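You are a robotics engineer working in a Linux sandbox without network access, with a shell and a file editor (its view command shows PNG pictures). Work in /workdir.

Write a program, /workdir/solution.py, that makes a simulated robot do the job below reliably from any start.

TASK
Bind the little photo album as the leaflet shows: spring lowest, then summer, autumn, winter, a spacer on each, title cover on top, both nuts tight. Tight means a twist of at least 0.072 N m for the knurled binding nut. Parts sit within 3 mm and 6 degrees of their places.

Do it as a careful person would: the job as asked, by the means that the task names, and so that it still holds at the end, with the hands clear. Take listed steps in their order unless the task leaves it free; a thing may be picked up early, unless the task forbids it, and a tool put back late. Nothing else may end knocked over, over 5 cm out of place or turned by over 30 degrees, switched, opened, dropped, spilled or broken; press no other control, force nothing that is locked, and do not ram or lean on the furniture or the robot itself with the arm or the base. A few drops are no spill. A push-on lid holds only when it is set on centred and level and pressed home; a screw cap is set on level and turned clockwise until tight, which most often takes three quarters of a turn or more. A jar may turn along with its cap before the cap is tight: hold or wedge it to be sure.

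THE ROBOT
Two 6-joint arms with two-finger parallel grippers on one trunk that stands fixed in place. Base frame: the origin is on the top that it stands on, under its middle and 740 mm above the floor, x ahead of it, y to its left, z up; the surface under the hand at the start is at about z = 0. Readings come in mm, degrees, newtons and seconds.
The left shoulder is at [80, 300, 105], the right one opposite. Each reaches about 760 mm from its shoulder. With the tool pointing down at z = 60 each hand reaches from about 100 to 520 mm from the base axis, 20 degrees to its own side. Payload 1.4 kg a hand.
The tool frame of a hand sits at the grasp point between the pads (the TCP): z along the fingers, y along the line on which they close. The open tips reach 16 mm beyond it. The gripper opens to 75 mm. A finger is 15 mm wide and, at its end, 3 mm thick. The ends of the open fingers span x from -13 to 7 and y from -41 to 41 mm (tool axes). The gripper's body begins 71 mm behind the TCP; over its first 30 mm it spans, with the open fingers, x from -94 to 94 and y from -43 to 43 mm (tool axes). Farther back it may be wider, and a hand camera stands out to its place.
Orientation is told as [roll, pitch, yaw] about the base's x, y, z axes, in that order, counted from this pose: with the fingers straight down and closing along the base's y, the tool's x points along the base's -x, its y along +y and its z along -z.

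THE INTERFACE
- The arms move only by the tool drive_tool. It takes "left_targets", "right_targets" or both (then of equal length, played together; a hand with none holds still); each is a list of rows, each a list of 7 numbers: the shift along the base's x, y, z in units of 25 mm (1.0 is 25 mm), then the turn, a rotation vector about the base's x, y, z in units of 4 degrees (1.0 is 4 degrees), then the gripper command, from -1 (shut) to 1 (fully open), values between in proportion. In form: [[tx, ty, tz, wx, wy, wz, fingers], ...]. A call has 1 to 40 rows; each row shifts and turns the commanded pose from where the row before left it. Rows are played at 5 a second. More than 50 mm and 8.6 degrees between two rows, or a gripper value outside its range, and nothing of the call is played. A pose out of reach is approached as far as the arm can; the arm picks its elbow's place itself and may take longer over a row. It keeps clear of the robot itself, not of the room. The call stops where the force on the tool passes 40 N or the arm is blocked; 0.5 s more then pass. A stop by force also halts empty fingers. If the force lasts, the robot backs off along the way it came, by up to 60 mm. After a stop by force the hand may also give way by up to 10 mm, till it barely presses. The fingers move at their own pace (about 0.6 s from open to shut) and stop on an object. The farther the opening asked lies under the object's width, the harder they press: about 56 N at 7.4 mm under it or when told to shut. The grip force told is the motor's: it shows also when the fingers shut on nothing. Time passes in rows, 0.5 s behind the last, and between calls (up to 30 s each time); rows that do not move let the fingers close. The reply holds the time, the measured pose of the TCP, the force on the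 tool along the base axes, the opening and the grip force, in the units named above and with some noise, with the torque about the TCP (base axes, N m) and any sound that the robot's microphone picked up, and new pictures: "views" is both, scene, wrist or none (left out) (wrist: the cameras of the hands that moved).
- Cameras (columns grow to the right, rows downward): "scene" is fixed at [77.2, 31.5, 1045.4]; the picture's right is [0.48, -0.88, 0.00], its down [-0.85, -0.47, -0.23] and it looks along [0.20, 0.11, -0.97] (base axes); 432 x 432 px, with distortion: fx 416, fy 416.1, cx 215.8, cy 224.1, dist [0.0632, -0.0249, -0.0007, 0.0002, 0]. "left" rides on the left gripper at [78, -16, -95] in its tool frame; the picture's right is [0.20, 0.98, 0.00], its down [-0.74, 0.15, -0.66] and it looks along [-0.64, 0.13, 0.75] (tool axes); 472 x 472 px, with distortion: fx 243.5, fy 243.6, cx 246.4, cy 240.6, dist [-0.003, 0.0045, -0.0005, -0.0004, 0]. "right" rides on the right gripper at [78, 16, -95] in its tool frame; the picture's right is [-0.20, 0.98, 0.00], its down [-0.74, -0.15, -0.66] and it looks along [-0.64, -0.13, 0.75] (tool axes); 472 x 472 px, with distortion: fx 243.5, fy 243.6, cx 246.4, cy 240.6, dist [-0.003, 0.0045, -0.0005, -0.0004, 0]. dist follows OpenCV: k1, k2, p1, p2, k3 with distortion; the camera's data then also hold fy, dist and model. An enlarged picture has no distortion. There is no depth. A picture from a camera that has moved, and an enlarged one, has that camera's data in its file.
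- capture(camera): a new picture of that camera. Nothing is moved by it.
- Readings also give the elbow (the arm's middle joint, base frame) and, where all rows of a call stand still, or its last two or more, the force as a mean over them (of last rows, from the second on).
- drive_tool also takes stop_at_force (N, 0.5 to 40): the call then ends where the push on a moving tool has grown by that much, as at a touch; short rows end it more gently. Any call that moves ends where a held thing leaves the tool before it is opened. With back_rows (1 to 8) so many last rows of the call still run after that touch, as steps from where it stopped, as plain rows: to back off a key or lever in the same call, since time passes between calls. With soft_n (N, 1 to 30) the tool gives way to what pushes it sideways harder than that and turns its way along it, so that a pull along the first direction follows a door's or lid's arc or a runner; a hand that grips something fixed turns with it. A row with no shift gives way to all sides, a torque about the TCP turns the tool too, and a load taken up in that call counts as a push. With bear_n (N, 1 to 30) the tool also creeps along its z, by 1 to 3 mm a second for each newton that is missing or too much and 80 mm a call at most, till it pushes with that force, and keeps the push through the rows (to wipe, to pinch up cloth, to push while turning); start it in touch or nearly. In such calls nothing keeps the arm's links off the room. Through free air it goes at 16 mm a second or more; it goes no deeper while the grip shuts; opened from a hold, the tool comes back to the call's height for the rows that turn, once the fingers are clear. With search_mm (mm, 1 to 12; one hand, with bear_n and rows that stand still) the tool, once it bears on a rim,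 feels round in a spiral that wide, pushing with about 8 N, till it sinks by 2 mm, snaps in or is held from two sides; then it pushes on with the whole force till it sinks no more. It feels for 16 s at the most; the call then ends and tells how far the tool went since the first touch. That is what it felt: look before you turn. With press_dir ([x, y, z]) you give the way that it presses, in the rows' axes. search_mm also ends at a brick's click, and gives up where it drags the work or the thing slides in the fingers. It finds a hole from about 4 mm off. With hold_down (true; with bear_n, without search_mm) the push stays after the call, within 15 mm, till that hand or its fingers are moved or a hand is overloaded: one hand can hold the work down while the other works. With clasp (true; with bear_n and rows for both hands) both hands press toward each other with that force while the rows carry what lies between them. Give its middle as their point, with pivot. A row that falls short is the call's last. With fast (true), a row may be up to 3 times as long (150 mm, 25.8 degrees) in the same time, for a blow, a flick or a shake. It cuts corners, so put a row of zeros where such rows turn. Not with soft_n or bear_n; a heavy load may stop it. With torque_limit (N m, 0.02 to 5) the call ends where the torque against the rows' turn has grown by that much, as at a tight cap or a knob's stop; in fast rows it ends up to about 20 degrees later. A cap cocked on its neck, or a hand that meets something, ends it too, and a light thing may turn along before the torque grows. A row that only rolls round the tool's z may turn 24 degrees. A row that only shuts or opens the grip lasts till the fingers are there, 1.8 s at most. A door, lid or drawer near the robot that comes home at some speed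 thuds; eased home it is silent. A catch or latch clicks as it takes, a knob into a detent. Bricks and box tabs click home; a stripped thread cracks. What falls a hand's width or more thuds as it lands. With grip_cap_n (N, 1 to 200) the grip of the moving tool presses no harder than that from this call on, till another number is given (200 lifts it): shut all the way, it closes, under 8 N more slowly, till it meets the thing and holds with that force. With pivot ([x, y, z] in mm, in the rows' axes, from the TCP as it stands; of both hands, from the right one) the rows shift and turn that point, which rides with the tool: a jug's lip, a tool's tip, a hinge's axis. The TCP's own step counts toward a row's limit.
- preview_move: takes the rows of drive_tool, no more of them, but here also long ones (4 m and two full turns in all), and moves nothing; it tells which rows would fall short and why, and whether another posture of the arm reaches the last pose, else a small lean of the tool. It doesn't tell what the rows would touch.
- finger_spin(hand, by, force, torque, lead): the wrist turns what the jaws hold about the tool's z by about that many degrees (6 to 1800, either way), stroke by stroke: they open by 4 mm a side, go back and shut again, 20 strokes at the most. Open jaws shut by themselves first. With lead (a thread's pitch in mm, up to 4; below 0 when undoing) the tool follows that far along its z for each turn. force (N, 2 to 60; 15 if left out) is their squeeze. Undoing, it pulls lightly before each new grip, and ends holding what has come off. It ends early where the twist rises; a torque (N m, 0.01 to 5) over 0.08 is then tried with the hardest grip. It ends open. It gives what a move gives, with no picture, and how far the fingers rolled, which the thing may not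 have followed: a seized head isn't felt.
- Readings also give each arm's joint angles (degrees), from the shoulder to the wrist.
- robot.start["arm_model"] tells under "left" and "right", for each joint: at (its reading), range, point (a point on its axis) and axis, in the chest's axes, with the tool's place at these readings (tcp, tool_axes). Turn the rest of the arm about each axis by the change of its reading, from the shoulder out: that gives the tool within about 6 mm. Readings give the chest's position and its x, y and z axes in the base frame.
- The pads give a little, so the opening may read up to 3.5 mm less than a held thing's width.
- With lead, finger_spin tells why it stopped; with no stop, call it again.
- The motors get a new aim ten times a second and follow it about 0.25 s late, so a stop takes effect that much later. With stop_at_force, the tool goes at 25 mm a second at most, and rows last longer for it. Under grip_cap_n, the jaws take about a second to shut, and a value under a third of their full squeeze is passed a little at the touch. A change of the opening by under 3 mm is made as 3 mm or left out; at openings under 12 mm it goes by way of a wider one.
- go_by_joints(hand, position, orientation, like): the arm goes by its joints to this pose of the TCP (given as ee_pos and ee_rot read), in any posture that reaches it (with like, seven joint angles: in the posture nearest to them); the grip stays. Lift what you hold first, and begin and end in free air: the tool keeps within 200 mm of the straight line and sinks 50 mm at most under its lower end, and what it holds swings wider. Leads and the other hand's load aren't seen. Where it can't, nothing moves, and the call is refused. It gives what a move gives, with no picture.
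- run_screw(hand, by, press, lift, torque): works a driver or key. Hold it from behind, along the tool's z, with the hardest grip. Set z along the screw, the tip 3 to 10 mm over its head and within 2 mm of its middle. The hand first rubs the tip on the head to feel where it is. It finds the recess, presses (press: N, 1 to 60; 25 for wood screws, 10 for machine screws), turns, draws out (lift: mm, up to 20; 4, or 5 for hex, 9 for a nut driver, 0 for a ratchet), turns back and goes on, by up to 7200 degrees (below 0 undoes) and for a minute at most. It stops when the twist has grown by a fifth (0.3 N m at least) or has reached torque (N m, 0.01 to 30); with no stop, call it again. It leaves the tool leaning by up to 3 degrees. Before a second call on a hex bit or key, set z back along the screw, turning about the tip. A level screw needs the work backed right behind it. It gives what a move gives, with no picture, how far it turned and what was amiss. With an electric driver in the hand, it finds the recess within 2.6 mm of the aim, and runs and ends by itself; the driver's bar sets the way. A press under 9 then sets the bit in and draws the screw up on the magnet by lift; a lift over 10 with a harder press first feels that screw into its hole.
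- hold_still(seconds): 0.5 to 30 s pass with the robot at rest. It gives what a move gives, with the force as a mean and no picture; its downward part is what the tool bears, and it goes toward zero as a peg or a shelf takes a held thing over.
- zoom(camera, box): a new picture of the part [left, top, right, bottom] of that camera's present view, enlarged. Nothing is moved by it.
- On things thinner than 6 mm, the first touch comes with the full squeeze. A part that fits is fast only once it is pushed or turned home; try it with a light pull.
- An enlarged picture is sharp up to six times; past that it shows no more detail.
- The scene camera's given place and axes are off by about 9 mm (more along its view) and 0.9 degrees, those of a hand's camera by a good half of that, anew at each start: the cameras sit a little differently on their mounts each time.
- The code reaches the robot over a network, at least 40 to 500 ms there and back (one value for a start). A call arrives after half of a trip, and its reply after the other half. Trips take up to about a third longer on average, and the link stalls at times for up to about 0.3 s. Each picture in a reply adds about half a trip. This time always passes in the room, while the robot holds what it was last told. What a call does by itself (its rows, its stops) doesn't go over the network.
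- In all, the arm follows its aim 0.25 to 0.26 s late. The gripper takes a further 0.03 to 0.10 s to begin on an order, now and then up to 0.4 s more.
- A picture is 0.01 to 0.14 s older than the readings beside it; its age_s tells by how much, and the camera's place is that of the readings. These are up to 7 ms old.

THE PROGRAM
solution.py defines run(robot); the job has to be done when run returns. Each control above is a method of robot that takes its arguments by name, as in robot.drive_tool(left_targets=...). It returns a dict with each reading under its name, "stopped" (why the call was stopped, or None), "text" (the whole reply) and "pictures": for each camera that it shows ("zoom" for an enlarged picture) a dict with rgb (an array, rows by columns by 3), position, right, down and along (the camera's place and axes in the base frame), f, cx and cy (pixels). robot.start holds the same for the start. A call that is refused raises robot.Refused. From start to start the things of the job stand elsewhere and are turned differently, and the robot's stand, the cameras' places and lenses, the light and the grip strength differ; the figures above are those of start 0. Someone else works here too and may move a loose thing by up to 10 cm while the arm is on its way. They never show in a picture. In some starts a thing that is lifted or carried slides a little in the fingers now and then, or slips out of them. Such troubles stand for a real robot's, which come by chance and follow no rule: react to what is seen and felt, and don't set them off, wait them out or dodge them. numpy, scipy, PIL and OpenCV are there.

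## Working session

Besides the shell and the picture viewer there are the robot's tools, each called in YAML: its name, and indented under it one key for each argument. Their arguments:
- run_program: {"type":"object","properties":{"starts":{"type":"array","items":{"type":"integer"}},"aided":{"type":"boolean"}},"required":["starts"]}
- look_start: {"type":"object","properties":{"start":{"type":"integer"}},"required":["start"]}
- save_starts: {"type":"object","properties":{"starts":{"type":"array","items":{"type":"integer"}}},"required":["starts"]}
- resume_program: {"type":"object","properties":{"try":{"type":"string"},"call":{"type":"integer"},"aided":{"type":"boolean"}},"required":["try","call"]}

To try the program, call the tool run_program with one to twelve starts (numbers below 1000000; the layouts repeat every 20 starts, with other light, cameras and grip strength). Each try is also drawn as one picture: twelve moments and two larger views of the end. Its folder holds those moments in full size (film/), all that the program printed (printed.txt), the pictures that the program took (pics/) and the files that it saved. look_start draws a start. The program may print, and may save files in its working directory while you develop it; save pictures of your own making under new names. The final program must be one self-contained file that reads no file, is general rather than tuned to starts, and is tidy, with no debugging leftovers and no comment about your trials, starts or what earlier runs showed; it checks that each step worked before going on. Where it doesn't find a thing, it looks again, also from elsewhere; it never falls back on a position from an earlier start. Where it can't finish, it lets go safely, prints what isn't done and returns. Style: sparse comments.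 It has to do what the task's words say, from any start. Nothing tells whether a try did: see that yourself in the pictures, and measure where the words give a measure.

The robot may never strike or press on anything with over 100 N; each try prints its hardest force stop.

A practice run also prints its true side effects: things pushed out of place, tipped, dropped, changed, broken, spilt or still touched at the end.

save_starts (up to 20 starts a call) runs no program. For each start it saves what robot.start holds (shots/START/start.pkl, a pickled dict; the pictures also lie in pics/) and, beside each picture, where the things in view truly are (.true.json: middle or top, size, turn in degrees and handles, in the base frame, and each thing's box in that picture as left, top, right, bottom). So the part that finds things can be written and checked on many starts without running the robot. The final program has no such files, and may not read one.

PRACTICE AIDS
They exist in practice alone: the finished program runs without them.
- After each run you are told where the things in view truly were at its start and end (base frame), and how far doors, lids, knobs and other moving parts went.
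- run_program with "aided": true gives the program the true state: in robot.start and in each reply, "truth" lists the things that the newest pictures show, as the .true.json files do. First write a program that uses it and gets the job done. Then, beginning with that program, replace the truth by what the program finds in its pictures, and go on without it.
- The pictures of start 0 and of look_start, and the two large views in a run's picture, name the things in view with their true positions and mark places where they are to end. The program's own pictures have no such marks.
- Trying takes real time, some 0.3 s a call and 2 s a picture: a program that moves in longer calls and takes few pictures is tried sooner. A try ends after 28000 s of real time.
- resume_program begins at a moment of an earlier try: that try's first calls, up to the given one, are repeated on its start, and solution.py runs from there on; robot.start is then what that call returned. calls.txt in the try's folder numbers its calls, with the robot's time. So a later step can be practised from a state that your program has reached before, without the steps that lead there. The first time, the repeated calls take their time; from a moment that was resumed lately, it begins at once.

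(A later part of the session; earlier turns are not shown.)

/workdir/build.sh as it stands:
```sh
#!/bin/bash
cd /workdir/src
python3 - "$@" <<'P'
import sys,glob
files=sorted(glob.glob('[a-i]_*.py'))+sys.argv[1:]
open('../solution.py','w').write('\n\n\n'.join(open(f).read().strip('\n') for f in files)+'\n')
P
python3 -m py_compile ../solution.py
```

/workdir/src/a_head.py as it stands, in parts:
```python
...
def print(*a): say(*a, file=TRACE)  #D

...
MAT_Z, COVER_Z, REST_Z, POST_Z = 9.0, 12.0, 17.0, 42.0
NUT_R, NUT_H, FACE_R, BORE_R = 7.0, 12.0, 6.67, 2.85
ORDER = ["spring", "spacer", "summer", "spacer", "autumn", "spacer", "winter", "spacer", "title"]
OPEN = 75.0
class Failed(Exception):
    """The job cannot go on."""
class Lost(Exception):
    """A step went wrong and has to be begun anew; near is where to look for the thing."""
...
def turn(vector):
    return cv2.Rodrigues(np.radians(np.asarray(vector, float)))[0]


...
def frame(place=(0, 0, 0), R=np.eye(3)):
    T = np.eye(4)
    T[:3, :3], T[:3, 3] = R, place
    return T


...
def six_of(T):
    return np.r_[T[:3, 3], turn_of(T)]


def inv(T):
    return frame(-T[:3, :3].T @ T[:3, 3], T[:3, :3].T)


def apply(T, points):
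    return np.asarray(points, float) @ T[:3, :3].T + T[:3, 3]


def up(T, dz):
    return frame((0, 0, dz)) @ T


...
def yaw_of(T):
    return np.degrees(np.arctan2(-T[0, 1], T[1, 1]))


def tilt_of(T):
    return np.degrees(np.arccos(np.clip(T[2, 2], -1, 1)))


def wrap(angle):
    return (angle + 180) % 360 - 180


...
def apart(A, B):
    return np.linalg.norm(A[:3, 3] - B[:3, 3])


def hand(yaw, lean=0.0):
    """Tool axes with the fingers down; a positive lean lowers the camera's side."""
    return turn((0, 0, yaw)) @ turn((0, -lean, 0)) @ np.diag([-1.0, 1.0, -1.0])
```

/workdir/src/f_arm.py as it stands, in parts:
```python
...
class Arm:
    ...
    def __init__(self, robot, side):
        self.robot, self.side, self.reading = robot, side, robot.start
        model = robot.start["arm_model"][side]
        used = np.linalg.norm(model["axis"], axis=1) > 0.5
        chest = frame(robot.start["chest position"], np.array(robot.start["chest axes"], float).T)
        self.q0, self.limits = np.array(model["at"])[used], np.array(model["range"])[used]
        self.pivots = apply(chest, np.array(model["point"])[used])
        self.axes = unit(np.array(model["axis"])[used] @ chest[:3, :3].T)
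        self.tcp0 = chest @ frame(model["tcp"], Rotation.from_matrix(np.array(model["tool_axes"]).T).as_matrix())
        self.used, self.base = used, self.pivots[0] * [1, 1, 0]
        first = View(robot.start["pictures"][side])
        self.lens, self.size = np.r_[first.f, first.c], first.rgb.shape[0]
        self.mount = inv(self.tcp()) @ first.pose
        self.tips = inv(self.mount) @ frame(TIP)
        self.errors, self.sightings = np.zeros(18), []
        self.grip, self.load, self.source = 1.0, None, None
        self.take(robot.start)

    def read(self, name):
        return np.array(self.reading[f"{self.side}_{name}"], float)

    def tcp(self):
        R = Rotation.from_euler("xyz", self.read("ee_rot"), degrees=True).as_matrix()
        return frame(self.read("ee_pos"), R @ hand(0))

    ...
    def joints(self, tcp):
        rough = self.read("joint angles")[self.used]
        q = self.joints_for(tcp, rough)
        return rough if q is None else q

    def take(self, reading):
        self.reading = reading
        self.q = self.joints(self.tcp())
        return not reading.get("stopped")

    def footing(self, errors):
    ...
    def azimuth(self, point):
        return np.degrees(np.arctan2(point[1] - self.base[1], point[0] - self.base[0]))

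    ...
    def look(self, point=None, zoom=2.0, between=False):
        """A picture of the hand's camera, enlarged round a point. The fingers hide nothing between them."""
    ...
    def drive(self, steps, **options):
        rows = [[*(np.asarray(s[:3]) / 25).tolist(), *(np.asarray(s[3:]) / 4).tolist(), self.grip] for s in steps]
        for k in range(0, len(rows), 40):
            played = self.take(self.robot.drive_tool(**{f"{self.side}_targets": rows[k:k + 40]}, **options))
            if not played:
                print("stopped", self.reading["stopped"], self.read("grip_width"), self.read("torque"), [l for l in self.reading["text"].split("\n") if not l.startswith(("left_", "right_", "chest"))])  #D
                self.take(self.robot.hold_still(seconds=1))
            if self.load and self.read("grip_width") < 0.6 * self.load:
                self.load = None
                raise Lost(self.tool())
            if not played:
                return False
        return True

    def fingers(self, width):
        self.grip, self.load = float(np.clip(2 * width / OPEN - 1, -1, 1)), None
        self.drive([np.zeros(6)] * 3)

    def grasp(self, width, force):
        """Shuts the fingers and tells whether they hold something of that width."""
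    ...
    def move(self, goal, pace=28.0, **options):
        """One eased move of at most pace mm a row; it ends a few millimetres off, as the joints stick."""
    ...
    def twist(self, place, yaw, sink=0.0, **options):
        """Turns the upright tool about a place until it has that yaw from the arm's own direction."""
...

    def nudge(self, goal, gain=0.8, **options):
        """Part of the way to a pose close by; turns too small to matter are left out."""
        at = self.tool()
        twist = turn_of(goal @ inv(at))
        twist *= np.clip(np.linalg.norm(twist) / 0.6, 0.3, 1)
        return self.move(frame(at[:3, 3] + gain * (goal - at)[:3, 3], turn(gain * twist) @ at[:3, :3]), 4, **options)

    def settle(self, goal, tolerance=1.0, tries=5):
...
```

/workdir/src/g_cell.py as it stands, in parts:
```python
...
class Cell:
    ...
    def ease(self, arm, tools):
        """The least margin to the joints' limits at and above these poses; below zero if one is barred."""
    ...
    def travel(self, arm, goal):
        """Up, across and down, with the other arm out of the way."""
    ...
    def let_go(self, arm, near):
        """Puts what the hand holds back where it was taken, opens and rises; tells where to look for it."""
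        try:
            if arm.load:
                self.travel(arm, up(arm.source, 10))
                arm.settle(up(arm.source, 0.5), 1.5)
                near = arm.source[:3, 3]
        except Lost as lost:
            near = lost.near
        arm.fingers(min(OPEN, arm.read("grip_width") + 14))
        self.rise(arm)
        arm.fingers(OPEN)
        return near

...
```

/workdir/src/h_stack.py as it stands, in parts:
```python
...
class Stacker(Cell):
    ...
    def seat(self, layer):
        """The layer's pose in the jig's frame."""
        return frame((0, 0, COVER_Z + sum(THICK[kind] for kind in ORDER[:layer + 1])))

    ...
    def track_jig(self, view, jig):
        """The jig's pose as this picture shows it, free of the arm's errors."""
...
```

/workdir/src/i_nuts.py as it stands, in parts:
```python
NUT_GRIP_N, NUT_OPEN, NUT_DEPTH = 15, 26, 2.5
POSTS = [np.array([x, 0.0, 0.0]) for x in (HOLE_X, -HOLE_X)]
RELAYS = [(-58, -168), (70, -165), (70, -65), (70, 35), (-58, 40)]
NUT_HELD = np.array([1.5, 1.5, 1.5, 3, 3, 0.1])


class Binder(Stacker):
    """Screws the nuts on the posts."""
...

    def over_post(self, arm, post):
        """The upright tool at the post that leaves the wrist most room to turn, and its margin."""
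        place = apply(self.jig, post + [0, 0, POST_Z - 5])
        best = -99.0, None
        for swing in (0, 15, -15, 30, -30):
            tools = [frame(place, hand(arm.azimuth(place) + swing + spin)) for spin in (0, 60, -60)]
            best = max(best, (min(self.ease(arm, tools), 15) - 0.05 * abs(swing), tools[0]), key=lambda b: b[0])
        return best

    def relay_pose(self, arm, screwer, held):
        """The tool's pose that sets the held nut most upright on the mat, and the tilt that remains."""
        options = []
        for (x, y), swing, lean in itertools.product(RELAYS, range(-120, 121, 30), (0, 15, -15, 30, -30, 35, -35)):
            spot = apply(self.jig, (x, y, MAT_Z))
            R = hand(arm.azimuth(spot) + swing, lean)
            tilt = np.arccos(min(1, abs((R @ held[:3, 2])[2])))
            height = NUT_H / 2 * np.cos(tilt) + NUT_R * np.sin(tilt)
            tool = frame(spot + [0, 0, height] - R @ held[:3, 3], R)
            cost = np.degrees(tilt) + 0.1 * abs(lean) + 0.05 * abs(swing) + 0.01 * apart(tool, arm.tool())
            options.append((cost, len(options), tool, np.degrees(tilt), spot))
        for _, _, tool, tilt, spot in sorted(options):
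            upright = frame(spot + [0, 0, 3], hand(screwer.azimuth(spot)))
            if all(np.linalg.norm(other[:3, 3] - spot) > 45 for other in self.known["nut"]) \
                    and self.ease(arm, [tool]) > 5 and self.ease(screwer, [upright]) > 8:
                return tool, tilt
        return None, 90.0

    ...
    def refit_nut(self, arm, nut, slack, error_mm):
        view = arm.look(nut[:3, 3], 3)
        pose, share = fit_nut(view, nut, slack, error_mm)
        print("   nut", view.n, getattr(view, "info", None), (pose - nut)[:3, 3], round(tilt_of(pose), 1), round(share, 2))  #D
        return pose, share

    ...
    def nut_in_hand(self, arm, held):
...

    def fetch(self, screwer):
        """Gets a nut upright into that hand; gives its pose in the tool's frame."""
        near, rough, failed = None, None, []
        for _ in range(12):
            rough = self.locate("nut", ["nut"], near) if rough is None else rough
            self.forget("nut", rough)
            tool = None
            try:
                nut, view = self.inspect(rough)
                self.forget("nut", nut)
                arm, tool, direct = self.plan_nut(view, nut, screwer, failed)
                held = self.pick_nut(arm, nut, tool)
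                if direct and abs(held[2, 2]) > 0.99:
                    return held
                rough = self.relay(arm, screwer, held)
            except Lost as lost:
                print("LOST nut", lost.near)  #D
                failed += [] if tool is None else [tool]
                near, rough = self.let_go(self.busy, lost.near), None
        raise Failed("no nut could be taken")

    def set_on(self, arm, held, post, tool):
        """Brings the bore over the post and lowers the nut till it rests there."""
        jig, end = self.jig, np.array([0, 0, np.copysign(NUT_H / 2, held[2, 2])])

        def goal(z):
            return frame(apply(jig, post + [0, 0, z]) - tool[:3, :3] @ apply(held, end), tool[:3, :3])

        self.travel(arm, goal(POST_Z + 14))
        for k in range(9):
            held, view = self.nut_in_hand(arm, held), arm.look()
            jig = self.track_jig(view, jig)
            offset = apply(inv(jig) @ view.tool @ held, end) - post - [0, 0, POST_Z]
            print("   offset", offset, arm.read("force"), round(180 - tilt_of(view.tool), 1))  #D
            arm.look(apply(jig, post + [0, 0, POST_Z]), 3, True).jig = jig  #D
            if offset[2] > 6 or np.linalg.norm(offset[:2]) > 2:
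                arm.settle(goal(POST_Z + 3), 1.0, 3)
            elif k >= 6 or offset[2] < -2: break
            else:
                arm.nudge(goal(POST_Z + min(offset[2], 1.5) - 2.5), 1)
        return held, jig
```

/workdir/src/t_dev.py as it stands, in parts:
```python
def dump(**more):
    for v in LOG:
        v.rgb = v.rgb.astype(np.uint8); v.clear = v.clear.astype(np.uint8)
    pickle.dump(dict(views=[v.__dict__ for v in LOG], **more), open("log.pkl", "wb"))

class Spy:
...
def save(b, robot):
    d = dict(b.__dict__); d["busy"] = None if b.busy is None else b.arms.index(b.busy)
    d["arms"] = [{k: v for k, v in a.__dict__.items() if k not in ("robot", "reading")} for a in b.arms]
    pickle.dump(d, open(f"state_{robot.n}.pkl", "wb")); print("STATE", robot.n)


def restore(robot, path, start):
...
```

```bash
cd /workdir; grep -v "settle\|jig " runs/022_start8/trace.txt | cut -c1-420
```

```text
[('title ', [304.0, 184.0, 33.0], -90.0), ('knurle', [322.0, 248.0, 41.0], -128.0), ('back c', [303.0, 185.0, 26.0], -90.0)]
   nut 1 [(45, 52), (19, 20), (16, 16)] [0.25 0.73 0.  ] 0.2 0.91
NUT [19.23  0.74 41.   -0.24  0.16  0.  ] [ 0.51  0.93  0.18  0.1  -0.02  0.09]
   width 12.8 15.3
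TURN 15 0.04 True -94.1 12.5 13.8 [-2.2  0.3 -0.1] [-0.03 -0.07  0.03] []
TRUE [('title ', [304.0, 184.0, 33.0], -89.0), ('knurle', [322.0, 248.0, 41.0], 147.0), ('back c', [303.0, 185.0, 26.0], -90.0)]
   nut 3 [(38, 52), (18, 20), (16, 16)] [ 0.39 -0.    0.61] 1.1 0.82
NUT [19.39  0.01 41.61 -1.21 -0.28  0.  ] [ 0.54  1.31 -0.16  0.13 -0.01  0.13]
   width 12.5 15.0
TURN 15 0.06 True -94.4 12.5 14.4 [-1.8  0.5 -0.2] [ 0.02 -0.07  0.07] []
TRUE [('title ', [304.0, 185.0, 33.0], -89.0), ('knurle', [322.0, 248.0, 41.0], 57.0), ('back c', [303.0, 185.0, 26.0], -90.0)]
   nut 5 [(41, 47), (20, 20), (16, 16)] [ 0.39 -0.09  0.35] 1.0 0.93
NUT [19.39 -0.08 41.35 -1.16 -0.12  0.  ] [ 0.33  1.08 -0.06  0.16 -0.03  0.11]
   width 12.5 15.4
TURN 15 0.08 True -93.9 12.5 14.6 [-0.8 -0.1  0.4] [-0.04  0.05  0.08] []
TRUE [('title ', [303.0, 185.0, 33.0], -90.0), ('knurle', [322.0, 247.0, 41.0], -29.0), ('back c', [302.0, 185.0, 26.0], -90.0)]
   nut 7 [(38, 52), (20, 20), (16, 16)] [ 0.34  0.09 -0.22] 0.7 0.85
NUT [19.34  0.1  40.78 -0.79 -0.05  0.  ] [ 0.59  0.9   0.11  0.11 -0.03  0.08]
   width 12.2 20.4
stopped stopped in row 3 (left hand): the torque grew by the amount asked; the commanded pose is now the measured one 12.2 [ 0.    0.   -0.01] ['time: 1071.0', "left joints allow a turn about the tool's z of: [210.0, -40.0]", 'stops so far: 1', 'stopped in row 3 (left hand): the torque grew by the amount asked; the commanded pose is now the measured one']
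TURN 25 0.08 False -8.7 12.2 20.6 [2.3 1.7 1.7] [-0.06  0.07  0.07] []
TRUE [('title ', [303.0, 185.0, 33.0], -90.0), ('knurle', [322.0, 247.0, 41.0], -35.0), ('back c', [302.0, 184.0, 26.0], -90.0)]
   nut 9 [(40, 52), (19, 20), (16, 16)] [ 0.4  -0.31  0.06] 1.1 0.85
NUT [19.4  -0.3  41.06 -1.12 -0.38 -0.  ] [ 0.36  0.67  0.02  0.13 -0.02 -0.02]
   width 12.5 18.5
stopped stopped in row 4 (left hand): the torque grew by the amount asked; the commanded pose is now the measured one 12.2 [-0.04  0.02  0.03] ['time: 1083.9', "left joints allow a turn about the tool's z of: [200.0, -40.0]", 'stops so far: 1', 'stopped in row 4 (left hand): the torque grew by the amount asked; the commanded pose is now the measured one']
TURN 25 0.1 False -15.8 12.2 20.9 [ 1.1 -0.3  0.6] [0.02 0.04 0.  ] []
TRUE [('title ', [303.0, 185.0, 33.0], -90.0), ('knurle', [322.0, 247.0, 41.0], -41.0), ('back c', [302.0, 184.0, 26.0], -90.0)]
   nut 11 [(42, 52), (20, 20), (16, 16)] [ 0.3  -0.16 -0.3 ] 0.8 0.89
NUT [19.3  -0.15 40.7  -0.92 -0.22  0.  ] [0.45 1.07 0.16 0.14 0.   0.06]
   width 12.8 33.2
stopped stopped in row 4 (left hand): the torque grew by the amount asked; the commanded pose is now the measured one 12.2 [ 0.    0.03 -0.04] ['time: 1096.7', "left joints allow a turn about the tool's z of: [200.0, -40.0]", 'stops so far: 1', 'stopped in row 4 (left hand): the torque grew by the amount asked; the commanded pose is now the measured one']
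TURN 40 0.1 False -15.6 12.2 30.1 [ 0.9  0.9 -0.1] [-0.02  0.03 -0.05] []
TRUE [('title ', [302.0, 184.0, 33.0], -89.0), ('knurle', [321.0, 247.0, 41.0], -43.0), ('back c', [302.0, 184.0, 26.0], -90.0)]
   nut 13 [(41, 47), (20, 20), (16, 16)] [-0.39 -0.2  -0.2 ] 0.8 0.93
NUT [18.62 -0.21 40.8  -0.95 -0.12 -0.  ] [ 0.38  0.83 -0.08  0.12 -0.    0.05]
   width 12.5 56.3
stopped stopped in row 5 (left hand): the torque grew by the amount asked; the commanded pose is now the measured one 11.9 [-0.12 -0.04 -0.09] ['time: 1108.3', "left joints allow a turn about the tool's z of: [200.0, -50.0]", 'stops so far: 1', 'stopped in row 5 (left hand): the torque grew by the amount asked; the commanded pose is now the measured one']
TURN 56 0.12 False -18.4 11.9 55.7 [ 1.2 -0.4  0.2] [-0.01  0.01 -0.06] []
TRUE [('title ', [303.0, 184.0, 33.0], -89.0), ('knurle', [321.0, 247.0, 41.0], -47.0), ('back c', [302.0, 184.0, 26.0], -90.0)]
   nut 15 [(38, 52), (20, 20), (16, 16)] [-0.63 -0.33 -0.34] 0.7 0.85
NUT [18.38 -0.34 40.66 -0.79 -0.19  0.  ] [ 0.45  1.06  0.24  0.14 -0.02  0.02]
   width 12.8 56.4
stopped stopped in row 7 (left hand): the torque grew by the amount asked; the commanded pose is now the measured one 11.9 [ 0.03  0.01 -0.09] ['time: 1120.1', "left joints allow a turn about the tool's z of: [190.0, -60.0]", 'stops so far: 1', 'stopped in row 7 (left hand): the torque grew by the amount asked; the commanded pose is now the measured one']
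TURN 56 0.15 False -29.3 11.9 55.9 [ 0.8  0.  -0.2] [ 0.03  0.06 -0.05] []
TRUE [('title ', [303.0, 185.0, 33.0], -89.0), ('knurle', [322.0, 247.0, 41.0], -57.0), ('back c', [303.0, 184.0, 26.0], -90.0)]
   nut 17 [(39, 52), (20, 20), (16, 16)] [-0.02 -0.09 -0.34] 0.8 0.86
NUT [18.98 -0.09 40.66 -0.91 -0.03 -0.  ] [ 0.4   1.24  0.01  0.1  -0.02  0.13]
   width 12.8 56.1
stopped stopped in row 3 (left hand): the torque grew by the amount asked; the commanded pose is now the measured one 12.5 [ 0.02 -0.01 -0.02] ['time: 1131.3', "left joints allow a turn about the tool's z of: [210.0, -40.0]", 'stops so far: 1', 'stopped in row 3 (left hand): the torque grew by the amount asked; the commanded pose is now the measured one']
TURN 56 0.2 False -9.7 12.5 56.1 [0.4 0.8 0.7] [-0.03 -0.04 -0.01] []
TRUE [('title ', [302.0, 185.0, 33.0], -89.0), ('knurle', [321.0, 247.0, 41.0], -67.0), ('back c', [303.0, 184.0, 26.0], -90.0)]
   nut 19 [(38, 52), (20, 20), (16, 16)] [-0.21 -0.11 -0.36] 0.8 0.85
NUT [18.8  -0.11 40.64 -0.89 -0.06  0.  ] [ 0.63  0.98  0.17  0.1  -0.02  0.06]
   width 12.2 55.9
stopped stopped in row 5 (left hand): the torque grew by the amount asked; the commanded pose is now the measured one 12.2 [0.03 0.02 0.05] ['time: 1144.2', "left joints allow a turn about the tool's z of: [200.0, -50.0]", 'stops so far: 1', 'stopped in row 5 (left hand): the torque grew by the amount asked; the commanded pose is now the measured one']
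TURN 56 0.3 False -19.2 12.2 56.1 [0.5 0.6 2.1] [0.08 0.02 0.11] []
TRUE [('title ', [302.0, 185.0, 33.0], -90.0), ('knurle', [322.0, 247.0, 40.0], -87.0), ('back c', [302.0, 184.0, 26.0], -91.0)]
   nut 21 [(40, 52), (20, 20), (16, 16)] [ 0.16 -0.11 -0.51] 0.7 0.87
NUT [19.17 -0.11 40.49 -0.81  0.1   0.  ] [ 0.74  1.17  0.05  0.15 -0.02  0.04]
   width 12.5 56.4
TURN 56 0.45 True -92.4 12.8 56.0 [-1.2  0.5 -0.5] [0.03 0.01 0.25] []
TRUE [('title ', [302.0, 185.0, 33.0], -90.0), ('knurle', [322.0, 247.0, 40.0], -101.0), ('back c', [302.0, 184.0, 26.0], -91.0)]
```

```bash
cd /workdir; tail -12 runs/022_start8/calls.txt | cut -c1-260; grep -il "crack\|thud\|click" runs/022_start8/*.txt; for r in 018 019 020; do echo == $r; grep -v "jig " runs/${r}_start8/trace.txt | cut -c1-200 | tail -42; done
```

```text
674 1145.9 s hold_still
675 1147.5 s drive_tool
676 1147.7 s capture
677 1149.8 s drive_tool
678 1150.1 s capture
679 1150.6 s zoom
680 1152.1 s drive_tool
681 1153.7 s drive_tool
682 1160.0 s drive_tool
683 1161.6 s drive_tool
684 1161.8 s capture
685 1166.3 s drive_tool
== 018
right_ee_pos: [278.4, -296.8, 168.4]
right_ee_rot: [0.9, -17.1, -2.5]
right_force: [-0.2, 0.2, -0.1]
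right_mean force: [-0.16, 0.06, -0.03]
right_torque: [-0.02, -0.01, -0.02]
right_grip_width: 75.1
right_grip_force: 0.0
right_joint angles: [0.2, -16.9, 0.0, 108.5, 71.3, 89.9, 2.6]
right_elbow: [3.0, -299.8, 358.0]
chest position: [-0.0, -0.2, 104.9]
chest axes: [[1.0, 0.0, 0.0], [0.0, 1.0, 0.0], [0.0, 0.0, 1.0]]
stops so far: 1
fingers rolled: 100.0
strokes: 2
stopped: the grip shut on nothing {'stopped': 'the grip shut on nothing', 'time': 833.4, 'stops so far': 1, 'fingers rolled': 100.0, 'strokes': 2, 'pictures': {}}
   nut 25 None [0. 0. 0.] 0.1 0.0
[19. -0. 46.  0.  0.  0.] [  21.33    1.47   33.64 -166.72  -66.11    1.49]
time: 887.4
left_ee_pos: [325.2, 245.0, 46.9]
left_ee_rot: [-1.6, 3.2, -139.4]
left_force: [-0.8, -0.5, 0.7]
left_mean force: [-0.06, 0.18, 0.11]
left_torque: [-0.01, -0.03, 0.01]
left_grip_width: 0.0
left_grip_force: 0.2
left_joint angles: [22.2, -2.5, 0.0, 125.8, 56.7, 93.6, -117.1]
left_elbow: [68.1, 297.1, 369.0]
right_ee_pos: [278.5, -296.9, 168.5]
right_ee_rot: [0.9, -17.1, -2.5]
right_force: [-0.6, 0.2, 0.8]
right_mean force: [-0.19, 0.11, -0.36]
right_torque: [-0.04, -0.02, -0.01]
right_grip_width: 75.1
right_grip_force: 0.1
right_joint angles: [0.2, -16.9, 0.0, 108.5, 71.3, 89.8, 2.6]
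right_elbow: [3.0, -299.8, 358.0]
chest position: [-0.0, -0.2, 104.9]
chest axes: [[1.0, 0.0, 0.0], [0.0, 1.0, 0.0], [0.0, 0.0, 1.0]]
stops so far: 1
fingers rolled: 0.0
strokes: 0
stopped: the grip shut on nothing {'stopped': 'the grip shut on nothing', 'time': 887.4, 'stops so far': 1, 'fingers rolled': 0.0, 'strokes': 0, 'pictures': {}}
== 019
   in hand 0 [(23, 52), (19, 20), (13, 16)] [-0.01  0.01 -1.    0.05  0.49 -3.63] 0.79
   in hand 1 [(20, 52), (20, 20), (13, 16)] [ 0.    0.01 -1.   -0.03  0.45 -3.59] 0.8
   offset [ 2.25 -0.33 12.35] [ 0.2 -0.2  0.1] 0.5 [323.9 245.3  73.3]
      settle [ 2.22 -0.39 10.85] [ 0.   -0.54  0.15]
      settle [-0.37 -0.1   2.53] [0.09 0.24 0.15]
      settle [0.05 0.2  0.04] [0.09 0.24 0.15]
   in hand 3 [(21, 52), (20, 20), (13, 16)] [ 0.01  0.   -1.   -0.31  0.59 -3.26] 0.8
   offset [0.13 0.27 1.09] [ 0.2 -0.5  0.6] 0.2 [321.7 246.   62.3]
   in hand 5 [(22, 52), (20, 20), (13, 16)] [ 0.02  0.   -1.   -0.53  0.66 -3.03] 0.8
   offset [ 0.4   0.35 -1.58] [0.2 0.  0.4] 0.3 [321.7 245.7  60. ]
   in hand 7 [(22, 52), (20, 20), (13, 16)] [ 0.02  0.01 -1.   -1.11  0.67 -2.87] 0.81
   offset [ 2.51 -0.11 -4.81] [ 0.6 -0.4  1.3] 0.2 [323.3 245.4  56.8]
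   in hand 9 [(23, 52), (20, 20), (13, 16)] [ 0.02  0.01 -1.   -1.31  0.72 -2.64] 0.82
   offset [ 2.7  -0.08 -5.13] [ 1.6 -0.5  5.3] 0.1 [323.4 245.1  56.4]
STATE 499
turn None [-0.02 -0.09  0.07] [ -1.4  -0.7 -51.2] None None est position: [-0.0, -0.2, 104.9]|chest axes: [[1.0, 0.0, 0.0001], [0.0, 1.0, 0.0], [-0.0001, 0.0, 1.0]]|stops so far: 1
   in hand 11 [(24, 52), (20, 20), (13, 16)] [ 0.03  0.02 -1.   -2.44  0.87 -1.32] 0.82
   offset [ 3.28 -2.2  -6.56] [ 0.5 -0.7  5. ] 0.5 [323.7 244.1  56.3]
turn None [-0.09 -0.12 -0.01] [ -1.   -0.6 -91.2] None None est position: [-0.0, -0.2, 104.9]|chest axes: [[1.0, 0.0, 0.0001], [0.0, 1.0, 0.0], [-0.0001, 0.0, 1.0]]|stops so far: 1
   in hand 13 [(21, 52), (20, 20), (12, 16)] [ 0.05  0.02 -1.   -2.58  0.9  -1.25] 0.8
   offset [ 1.47 -3.33 -6.74] [ 0.1 -1.8  5. ] 1.1 [323.1 242.6  56.6]
turn None [-0.06  0.03  0.05] [  -0.4    0.1 -131.2] None None ition: [-0.0, -0.2, 104.9]|chest axes: [[1.0, 0.0, 0.0001], [0.0, 1.0, 0.0001], [-0.0001, -0.0001, 1.0]]|stops so far: 1
   in hand 15 [(21, 52), (20, 20), (13, 16)] [ 0.06  0.02 -1.   -2.73  0.89 -1.2 ] 0.81
   offset [-1.14 -2.93 -6.98] [ 0.  -1.7  7.4] 1.2 [322.4 243.3  56.7]
== 020
{'stopped': None, 'time': 856.5, 'stops so far': 1, 'fingers rolled': 101.0, 'strokes': 4, 'pictures': {}} [322.1 240.7  52.3] [  -0.2   -1.4 -138. ] 74.5 [ 0.1 -0.7  1. ] [ 0.   -0.02  0.04]
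   nut 1 [(48, 52), (20, 20), (16, 16)] [ 0.3  -0.23  0.07] 0.5 0.95
[19.31 -0.22 45.07  0.38 -0.07  0.  ] [19.31 -1.73 34.86] 1.9401613244383782
STATE 502
{'stopped': None, 'time': 923.7, 'stops so far': 1, 'fingers rolled': 2.0, 'strokes': 2, 'pictures': {}} [319.6 239.2  51.4] [  -1.4    1.  -140.3] 74.5 [0.8 0.3 0.4] [0.02 0.   0.01]
   nut 3 [(46, 52), (20, 20), (16, 16)] [ 0.48 -0.62  0.16] 0.5 0.93
[19.49 -0.61 45.23  0.5  -0.06  0.  ] [18.77  0.51 34.01] 2.4355808069798
STATE 505
{'stopped': None, 'time': 996.0, 'stops so far': 1, 'fingers rolled': 2.0, 'strokes': 2, 'pictures': {}} [316.8 241.   52. ] [  -2.2    1.6 -140.4] 75.1 [-0.1  0.1 -0.1] [0.08 0.02 0.03]
   nut 5 [(45, 52), (20, 20), (16, 16)] [ 0.54 -0.65  0.09] 0.4 0.92
[19.55 -0.64 45.32  0.45 -0.15 -0.  ] [16.39  4.07 34.82] 3.410710089668669
STATE 508
{'stopped': None, 'time': 1064.7, 'stops so far': 1, 'fingers rolled': 2.0, 'strokes': 2, 'pictures': {}} [316.6 233.1  63.6] [  -3.1    2.  -142.7] 75.1 [-0.6  1.3  0. ] [ 0.01  0.05 -0.01]
   nut 7 [(46, 52), (20, 20), (16, 16)] [ 0.62 -0.51  0.31] 0.5 0.94
[19.63 -0.49 45.62  0.42 -0.22 -0.  ] [16.1  -3.56 46.39] 4.474877394948436
STATE 511
{'stopped': 'the grip shut on nothing', 'time': 1123.2, 'stops so far': 1, 'fingers rolled': 0.0, 'strokes': 0, 'pictures': {}} [310.5 223.5  63.7] [  -3.1    2.7 -145.6] 0.0 [ 0.8  0.5 -0.1] [ 0.01  
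   nut 9 [(35, 43), (20, 20), (16, 16)] [ 0.59 -0.65 -0.36] 0.8 0.91
[19.61 -0.64 45.26  0.38 -0.68 -0.  ] [ 10.51 -12.83  46.53] 4.828714561785034
STATE 514
```

```bash
cd /workdir; sed -n '/^def run/,$p' runs/019_start8/solution.py; grep -v "jig " runs/021_start8/trace.txt | cut -c1-200 | head -30
```

```text
def run(robot):
    robot = Spy(robot)
    b = restore(robot, "/workdir/runs/018_start8/state_480.pkl", 8)
    try:
        post = POSTS[0]
        (m, tool), arm = max(((b.over_post(a, post), a) for a in b.arms), key=lambda o: o[0][0])
        held = b.nut_in_hand(arm, frame((0, 0.5, -3.5), hand(0)))
        jig, end = b.jig, np.array([0, 0, -6.0])
        def goal(z): return frame(apply(jig, post + [0, 0, z]) - tool[:3, :3] @ apply(held, end), tool[:3, :3])
        def see():
            nonlocal held, jig
            held, view = b.nut_in_hand(arm, held), arm.look()
            jig = b.track_jig(view, jig)
            offset = apply(inv(jig) @ view.tool @ held, end) - post - [0, 0, POST_Z]
            print("   offset", offset, arm.read("force"), round(180 - tilt_of(view.tool), 1), arm.read("ee_pos"))
            return offset
        b.travel(arm, goal(POST_Z + 10))
        for k in range(7):
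            o = see()
            if np.linalg.norm(o[:2]) < 0.5 and o[2] < 3: break
            arm.settle(goal(POST_Z + 1.5), 0.5, 3)
        for k in range(6):
            arm.drive([[0, 0, -(2 + 1.5 * k), 0, 0, 0], np.zeros(6), np.zeros(6)]); see()
            if abs(arm.read("force")[2]) > 5: break
        b.held, b.seen = held, jig
        save(b, robot)
        for k in range(3):
            r = robot.drive_tool(left_targets=[[0, 0, -0.01, 0, 0, -2, -1]] * 5 + [[0] * 6 + [-1]] * 2)
            arm.take(r); print("turn", r["stopped"], arm.read("torque"), arm.read("ee_rot"), r.get("sound"), r.get("sounds"), r["text"][-120:].replace("\n", "|")); see()
    finally:
        dump(jig=b.jig)
TURN True {'stopped': None, 'time': 781.1, 'stops so far': 1, 'pictures': {}} [   0.9   -0.4 -106.4] 12.5 [-0.6 -1.1  5. ] [-0.09  0.08  0.06] [-1.75 -0.21 -0.49]
["'name': 'knurled binding nut', 'centre': [277.0, -144.0, 15.0], 'size': [14.0, 14.0, 12.0], 'yaw': -23.0, 'tilt': 0, 'foot_top_z': [9.0, 21.0]}, ", "'name': 'knurled binding nut', 'centre': [321.0, 
   nut 1 [(34, 35), (19, 16), (12, 12)] [-0.27 -0.18  0.1 ] 0.5 1.05
[18.73 -0.18 45.1  -0.38 -0.35 -0.  ] [  4.84   1.47 -11.49] 0.8283473410560589 [ 0.28  0.21  0.2   0.03 -0.02  0.12]
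STATE 505
      settle [ 4.84  1.47 -8.99] [ 0.24 -0.79 -1.15]
      settle [-2.24  1.57 -5.24] [0.03 0.44 0.06]
   width 12.8 15.0
TURN True {'stopped': None, 'time': 804.9, 'stops so far': 1, 'pictures': {}} [  -0.2   -0.1 -106.3] 12.5 [ 1.5  0.2 -0.7] [0.02 0.   0.04] [-0.3  -0.95 -0.87]

   nut 3 [(45, 52), (20, 20), (16, 16)] [ 0.3  -0.18 -0.34] 0.5 0.92
[19.3  -0.18 44.76 -0.31 -0.41  0.  ] [ 0.23 -2.39 -0.57] 0.5815315264091225 [ 0.31  0.66 -0.08  0.09 -0.02  0.15]
STATE 513
      settle [ 0.23 -2.39  1.93] [ 0.2   0.55 -1.  ]
      settle [-0.48  0.16  0.66] [ 0.18  0.01 -0.25]
   width 12.8 14.7
TURN True {'stopped': None, 'time': 825.6, 'stops so far': 1, 'pictures': {}} [  -0.2   -0.8 -106.1] 12.5 [ 0.8 -0.7  1.9] [-0.01 -0.03 -0.01] [-0.71  0.1  -0.08]

   nut 5 [(45, 48), (20, 20), (16, 16)] [ 0.35  0.45 -0.2 ] 0.5 0.96
[19.34  0.46 44.56 -0.4  -0.34  0.  ] [ 2.1  -1.73 -3.24] 0.7814252607490744 [ 0.51  0.84  0.04  0.04 -0.02  0.17]
STATE 520
      settle [ 2.1  -1.73 -0.74] [-0.2   0.75 -0.95]
      settle [-0.63  0.14 -0.12] [ 0.03  0.44 -0.14]
   width 12.8 15.5
TURN True {'stopped': None, 'time': 846.5, 'stops so far': 1, 'pictures': {}} [   0.2   -1.3 -105.9] 12.5 [0.9 0.  1.1] [-0.03  0.01  0.03] [-1.12 -0.54 -0.06]
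["'name': 'knurled binding nut', 'centre': [277.0, -144.0, 15.0], 'size': [14.0, 14.0, 12.0], 'yaw': -23.0, 'tilt': 0, 'foot_top_z': [9.0, 21.0]}, ", "'name': 'knurled binding nut', 'centre': [322.0, 
   nut 7 [(42, 52), (20, 20), (16, 16)] [ 0.21  0.45 -0.37] 0.4 0.9
[19.2   0.45 44.19 -0.38 -0.29  0.  ] [ 0.85 -0.28 -3.19] 1.0019231311773638 [ 0.52  0.9  -0.16  0.11 -0.04  0.18]
STATE 528
      settle [ 0.85 -0.28 -0.69] [-0.68  0.74 -0.89]
```

```bash
cd /workdir; grep "settle\|TURN" runs/022_start8/trace.txt | cut -c1-90 | tail -24
python3 - <<'E'
import re
p='/workdir/src/i_nuts.py'; s=open(p).read()
s=s.replace('''NUT_GRIP_N, NUT_OPEN, NUT_DEPTH = 15, 26, 2.5
''','''NUT_GRIP_N, NUT_OPEN, NUT_DEPTH = 15, 26, 2.5
TIGHT_GRIP_N, TIGHT_NM, STROKE = 45, 0.14, 95
''')
s=s.replace('''NUT_HELD = np.array([1.5, 1.5, 1.5, 3, 3, 0.1])
''','''NUT_HELD = np.array([1.5, 1.5, 1.5, 3, 3, 0.1])
ON_THREAD = np.array([0.5, 0.5, 4, 1, 1, 0.1])
ON_TIP_Z, SEATED_Z = POST_Z + NUT_H / 2, POST_Z + NUT_H / 2 - 3
''')
a=s.index('    def over_post('); b=s.index('    def relay_pose(')
s=s[:a]+s[b:]
s=s.replace('''    def fetch(self, screwer):
        """Gets a nut upright into that hand; gives its pose in the tool's frame."""
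        near, rough, failed = None, None, []
''','''    def fetch(self, screwer, near):
        """Gets a nut upright into that hand; gives its pose in the tool's frame."""
        rough, failed = None, []
''')
s=s.replace("self.let_go(self.busy, lost.near)","self.let_go(self.busy or screwer, lost.near)")
s=s[:s.index('    def set_on(')]+'''    def at_post(self, arm, post, z, yaw=STROKE):
        place = apply(self.jig, post + [0, 0, z])
        return frame(place, hand(arm.azimuth(place) + yaw))

    def screwer(self, post):
        """The arm that has most room to turn at the post."""
        def room(arm):
            tools = [self.at_post(arm, post, POST_Z, yaw) for yaw in (-STROKE, 0, STROKE)]
            return min(self.ease(arm, tools), 10) - 0.01 * np.linalg.norm(tools[0][:3, 3] - arm.base)
        return max(self.arms, key=room)

    def aim(self, arm, held, jig, post):
        """The held nut's middle from the post's foot, and the line of sight, along which that is less sure."""
        held, view = self.nut_in_hand(arm, held), arm.look()
        if abs(held[2, 2]) < 0.985:
            raise Lost(view.tool)
        jig = self.track_jig(view, jig)
        middle, eye = (inv(jig) @ view.tool @ held)[:3, 3], (inv(jig) @ view.pose)[:3, 3]
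        print("   aim", middle - post, arm.read("force"), round(180 - tilt_of(inv(jig) @ view.tool), 1))  #D
        return held, jig, middle - post, (eye - middle) / (eye - middle)[2]

    def set_on(self, arm, held, post):
        """Presses the bore onto the post's tip and gives the nut its first half turn."""
        jig, source, higher = self.jig, arm.source, 0.0
        upright = self.at_post(arm, post, ON_TIP_Z + 10)
        self.travel(arm, upright @ frame(-held[:3, 3]))
        for _ in range(4):
            for k in range(8):
                held, jig, middle, ray = self.aim(arm, held, jig, post)
                miss = middle + higher * ray - [0, 0, ON_TIP_Z + 1.5]
                if np.linalg.norm(miss[:2]) < 0.4 + 0.07 * k and abs(miss[2]) < 1.2:
                    break
                arm.settle(frame(arm.tool()[:3, 3] - jig[:3, :3] @ miss, upright[:3, :3]), 0.45, 6)
            lag = arm.bear(5)
            arm.source = arm.tool()
            for limit in (1.2, 2.0):
                held, jig, middle, ray = self.aim(arm, held, jig, post)
                print("   seat", middle + (SEATED_Z - middle[2]) * ray, lag)  #D
                if np.linalg.norm((middle + (SEATED_Z - middle[2]) * ray)[:2]) > limit:
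                    break
                if limit == 2.0:
                    arm.drive([[0, 0, max(lag - 2, 0), 0, 0, 0], np.zeros(6)])
                    return arm.fingers(NUT_OPEN)
                arm.twist(arm.tool()[:3, 3], -STROKE, 0.5, torque_limit=TIGHT_NM)
            higher = np.clip(ON_TIP_Z - middle[2], -4, 4)
            arm.twist(arm.tool()[:3, 3], STROKE)
            arm.move(up(arm.tool(), 10 + lag), 6)
            arm.source = source
        raise Lost(arm.tool())

    def on_thread(self, arm, post, z):
        """Turns the open hand back; gives the nut's pose and its height if it sits on the post, else None."""
        tool = self.at_post(arm, post, z - NUT_DEPTH)
        if apart(arm.tool(), tool) > 10:
            arm.grip = 2 * NUT_OPEN / OPEN - 1
            self.travel(arm, up(tool, 22))
        else:
            place = arm.tool()[:3, 3]
            arm.twist(np.r_[place[:2], max(place[2], tool[2, 3])], STROKE)
        jig = self.track_jig(arm.look(), self.jig)
        for guess in (z, z - 2.5, z + 2.5):
            nut, share = self.refit_nut(arm, jig @ frame(post + [0, 0, guess]), ON_THREAD, 3)
            offset = (inv(jig) @ nut)[:3, 3] - post
            print("   thread", offset, (arm.tool() - nut)[:3, 3], six_of(inv(self.jig) @ jig))  #D
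            if share > 0.55 and np.linalg.norm(offset[:2]) < 2 and offset[2] < SEATED_Z + 2:
                return nut, offset[2]
        return None

    def screw(self, arm, post):
        """Turns the nut down stroke by stroke till, on the cover, its twist has stopped the hand twice."""
        home, z, stops = self.seat(len(ORDER) - 1)[2, 3] + NUT_H / 2, SEATED_Z, 0
        for stroke in range(24):
            seen = self.on_thread(arm, post, z)
            if seen is None:
                raise Lost(arm.tool())
            nut, z = seen
            if stops >= 2 and z < home + 2.5:
                return
            if stops >= 3 or stroke >= 8 and z > SEATED_Z - 1:
                raise Failed("a nut does not run down its thread")
            tool = frame(nut[:3, 3] - [0, 0, NUT_DEPTH], hand(arm.azimuth(nut[:3, 3]) + STROKE))
            if arm.tool()[2, 3] > POST_Z + 8:
                arm.settle(up(tool, 11), 1.5)
            arm.settle(tool, 1.1, 4)
            arm.source = arm.tool()
            if not arm.grasp(2 * NUT_R - 0.5, TIGHT_GRIP_N if z < SEATED_Z - 1.5 else NUT_GRIP_N):
                raise Lost(nut)
            arm.twist(tool[:3, 3], -STROKE, 0.7, torque_limit=TIGHT_NM)
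            stops = stops + 1 if "torque" in arm.stop else 0
            print("TURN", stroke, stops, round(wrap(yaw_of(arm.tool()) - yaw_of(tool))), arm.read("force"), arm.read("torque"))  #D
            arm.fingers(NUT_OPEN)
        raise Failed("a nut does not come tight")

    def fasten(self, post):
        arm, near = self.screwer(post), None
        for _ in range(5):
            try:
                if near is None or self.on_thread(arm, post, SEATED_Z - 2) is None:
                    self.set_on(arm, self.fetch(arm, near), post)
                self.screw(arm, post)
                self.nutted.append(post)
                return self.let_go(arm, None)
            except Lost as lost:
                print("LOST at post", lost.near)  #D
                near = self.let_go(arm, lost.near)
        raise Failed("a nut could not be put on")
'''
open(p,'w').write(s)

p='/workdir/src/f_arm.py'; s=open(p).read()
s=s.replace("self.grip, self.load, self.source = 1.0, None, None","self.grip, self.load, self.source, self.stop = 1.0, None, None, \"\"")
s=s.replace('''        self.q = self.joints(self.tcp())
        return not reading.get("stopped")
''','''        self.q = self.joints(self.tcp())
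''')
s=s.replace('''            played = self.take(self.robot.drive_tool(**{f"{self.side}_targets": rows[k:k + 40]}, **options))
            if not played:
''','''            self.take(self.robot.drive_tool(**{f"{self.side}_targets": rows[k:k + 40]}, **options))
            self.stop = self.reading["stopped"] or ""
            if self.stop:
''')
s=s.replace('''            if not played:
                return False''','''            if self.stop:
                return False''')
s=s.replace('''    def nudge(self''','''    def bear(self, force):
        """Goes straight down till the hand pushes with about that force; gives how far the tool then lags."""
        top, idle = self.tool()[2, 3], self.read("force")[2]
        for depth in np.arange(1, 9) * 2.5:
            self.drive([[0, 0, -2.5, 0, 0, 0], np.zeros(6), np.zeros(6)])
            lag = depth - (top - self.tool()[2, 3])
            print("      bear", round(lag, 1), self.tool()[:3, 3], self.read("force"))  #D
            if lag > 11 or lag > 4 and self.read("force")[2] - idle > force - 1:
                break
        return lag

    def nudge(self''')
s=re.sub(r'print\("stopped".*#D','print("stopped", self.stop, self.read("grip_width"))  #D',s)
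open(p,'w').write(s)

p='/workdir/src/g_cell.py'; s=open(p).read()
s=s.replace("            if arm.load:\n","            if arm.load and apart(arm.tool(), arm.source) > 8:\n")
open(p,'w').write(s)
E
cat > src/x_nut.py <<'E'
def tr(robot):
    t = robot.capture(camera="scene").get("truth")
    t = t["things"] if isinstance(t, dict) else t
    return [(x["name"][:6], x["centre"], x["yaw"], x.get("tilt")) for x in t or [] if "nut" in x["name"] or x["name"] in ("back cover", "title cover")]

def run(robot):
    robot = Spy(robot)
    b = restore(robot, "/workdir/runs/016_start5/state_426.pkl", 5)
    try:
        for post in POSTS:
            print("TRUE", tr(robot)); save(b, robot)
            b.fasten(post)
        print("TRUE", tr(robot))
    finally:
        dump(jig=b.jig)
E
./build.sh t_dev.py x_nut.py; nproc
```

```text
      settle [ 0.47 -1.82  0.64] [ 0.23  0.28 -0.96]
      settle [-0.71  0.87  0.25] [ 0.15 -0.19 -0.06]
TURN 25 0.08 False -8.7 12.2 20.6 [2.3 1.7 1.7] [-0.06  0.07  0.07] []
      settle [ 0.96 -0.87 -0.8 ] [-0.11  0.32 -0.27]
      settle [-0.8   1.01  0.37] [-0.02  0.04  0.19]
TURN 25 0.1 False -15.8 12.2 20.9 [ 1.1 -0.3  0.6] [0.02 0.04 0.  ] []
      settle [ 1.49 -2.06  0.37] [-0.03 -0.12 -0.62]
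      settle [-1.95 -0.22 -1.02] [-0.01  0.14 -0.03]
TURN 40 0.1 False -15.6 12.2 30.1 [ 0.9  0.9 -0.1] [-0.02  0.03 -0.05] []
      settle [ 2.52 -1.86  1.06] [ 0.   -0.   -0.15]
      settle [-0.07 -0.37  0.62] [-0.02  0.04 -0.04]
TURN 56 0.12 False -18.4 11.9 55.7 [ 1.2 -0.4  0.2] [-0.01  0.01 -0.06] []
      settle [ 1.25 -2.11 -0.72] [0.01 0.13 0.21]
      settle [ 0.54 -0.65  0.02] [-0.03 -0.07  0.35]
TURN 56 0.15 False -29.3 11.9 55.9 [ 0.8  0.  -0.2] [ 0.03  0.06 -0.05] []
      settle [-0.56 -2.3   0.21] [-0.31  0.19 -0.33]
      settle [-0.31  0.66  0.17] [-0.24 -0.03  0.13]
TURN 56 0.2 False -9.7 12.5 56.1 [0.4 0.8 0.7] [-0.03 -0.04 -0.01] []
      settle [ 0.84 -1.05 -1.11] [-0.16  0.27 -0.11]
      settle [0.8  0.12 0.92] [-0.06 -0.26  0.19]
TURN 56 0.3 False -19.2 12.2 56.1 [0.5 0.6 2.1] [0.08 0.02 0.11] []
      settle [-0.27 -1.6  -0.65] [-0.02  0.09 -1.01]
      settle [-0.91 -0.06  0.08] [ 0.05 -0.17 -0.06]
TURN 56 0.45 True -92.4 12.8 56.0 [-1.2  0.5 -0.5] [0.03 0.01 0.25] []
2
```

resume_program:
  try: "016_start5"
  call: 426
  aided: true

```text
start 5: the program crashed; ended at 1691 s after 603 calls; force stops 1, the hardest at 42 N; side effects: none; picture: runs/023_start5/film.png
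truly, at the start (base frame, mm): green album page middle [342.0, -344.0, 20.0], turned -90.0 degrees; spacer strip middle [417.0, -12.0, 19.0], turned -90.0 degrees; yellow album page middle [450.0, 185.0, 20.0], turned -93.0 degrees; spacer strip middle [417.0, -70.0, 19.0], turned -90.0 degrees; orange album page middle [429.0, -344.0, 20.0], turned -90.0 degrees; spacer strip middle [417.0, -128.0, 19.0], turned -90.0 degrees; blue album page middle [363.0, 190.0, 20.0], turned -93.0 degrees; spacer strip middle [417.0, -186.0, 19.0], turned -90.0 degrees; title cover middle [277.0, 195.0, 19.0], turned -93.0 degrees; knurled binding nut middle [209.0, -393.0, 6.0], turned 87.0 degrees; blue craft board middle [363.0, 190.0, 9.0], turned -93.0 degrees; blue craft board middle [342.0, -344.0, 9.0], turned -90.0 degrees; blue craft board middle [342.0, -99.0, 9.0], turned -90.0 degrees; back cover middle [302.0, -99.0, 26.0], turned -90.0 degrees; leaflet middle [607.0, -99.0, 133.0], turned -90.0 degrees
truly, at the end (base frame, mm): yellow album page middle [301.0, -99.0, 19.0], turned -90.0 degrees; orange album page middle [300.0, -99.0, 24.0], turned -91.0 degrees; blue album page middle [301.0, -99.0, 29.0], turned -91.0 degrees; title cover middle [302.0, -98.0, 33.0], turned -90.0 degrees; knurled binding nut middle [245.0, -438.0, 6.0], turned 2.0 degrees; knurled binding nut middle [209.0, -393.0, 6.0], turned 87.0 degrees; blue craft board middle [342.0, -344.0, 9.0], turned -90.0 degrees; back cover middle [302.0, -99.0, 26.0], turned -90.0 degrees; blue craft board middle [342.0, -99.0, 9.0], turned -90.0 degrees; blue craft board middle [363.0, 190.0, 9.0], turned -93.0 degrees
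Traceback (most recent call last):
  File "solution.py", line 1569, in run
    b.fasten(post)
    ~~~~~~~~^^^^^^
  File "solution.py", line 1517, in fasten
    self.set_on(arm, self.fetch(arm, near), post)
                     ~~~~~~~~~~^^^^^^^^^^^
  File "solution.py", line 1417, in fetch
    raise Failed("no nut could be taken")
<run_path>.Failed: no nut could be taken
```

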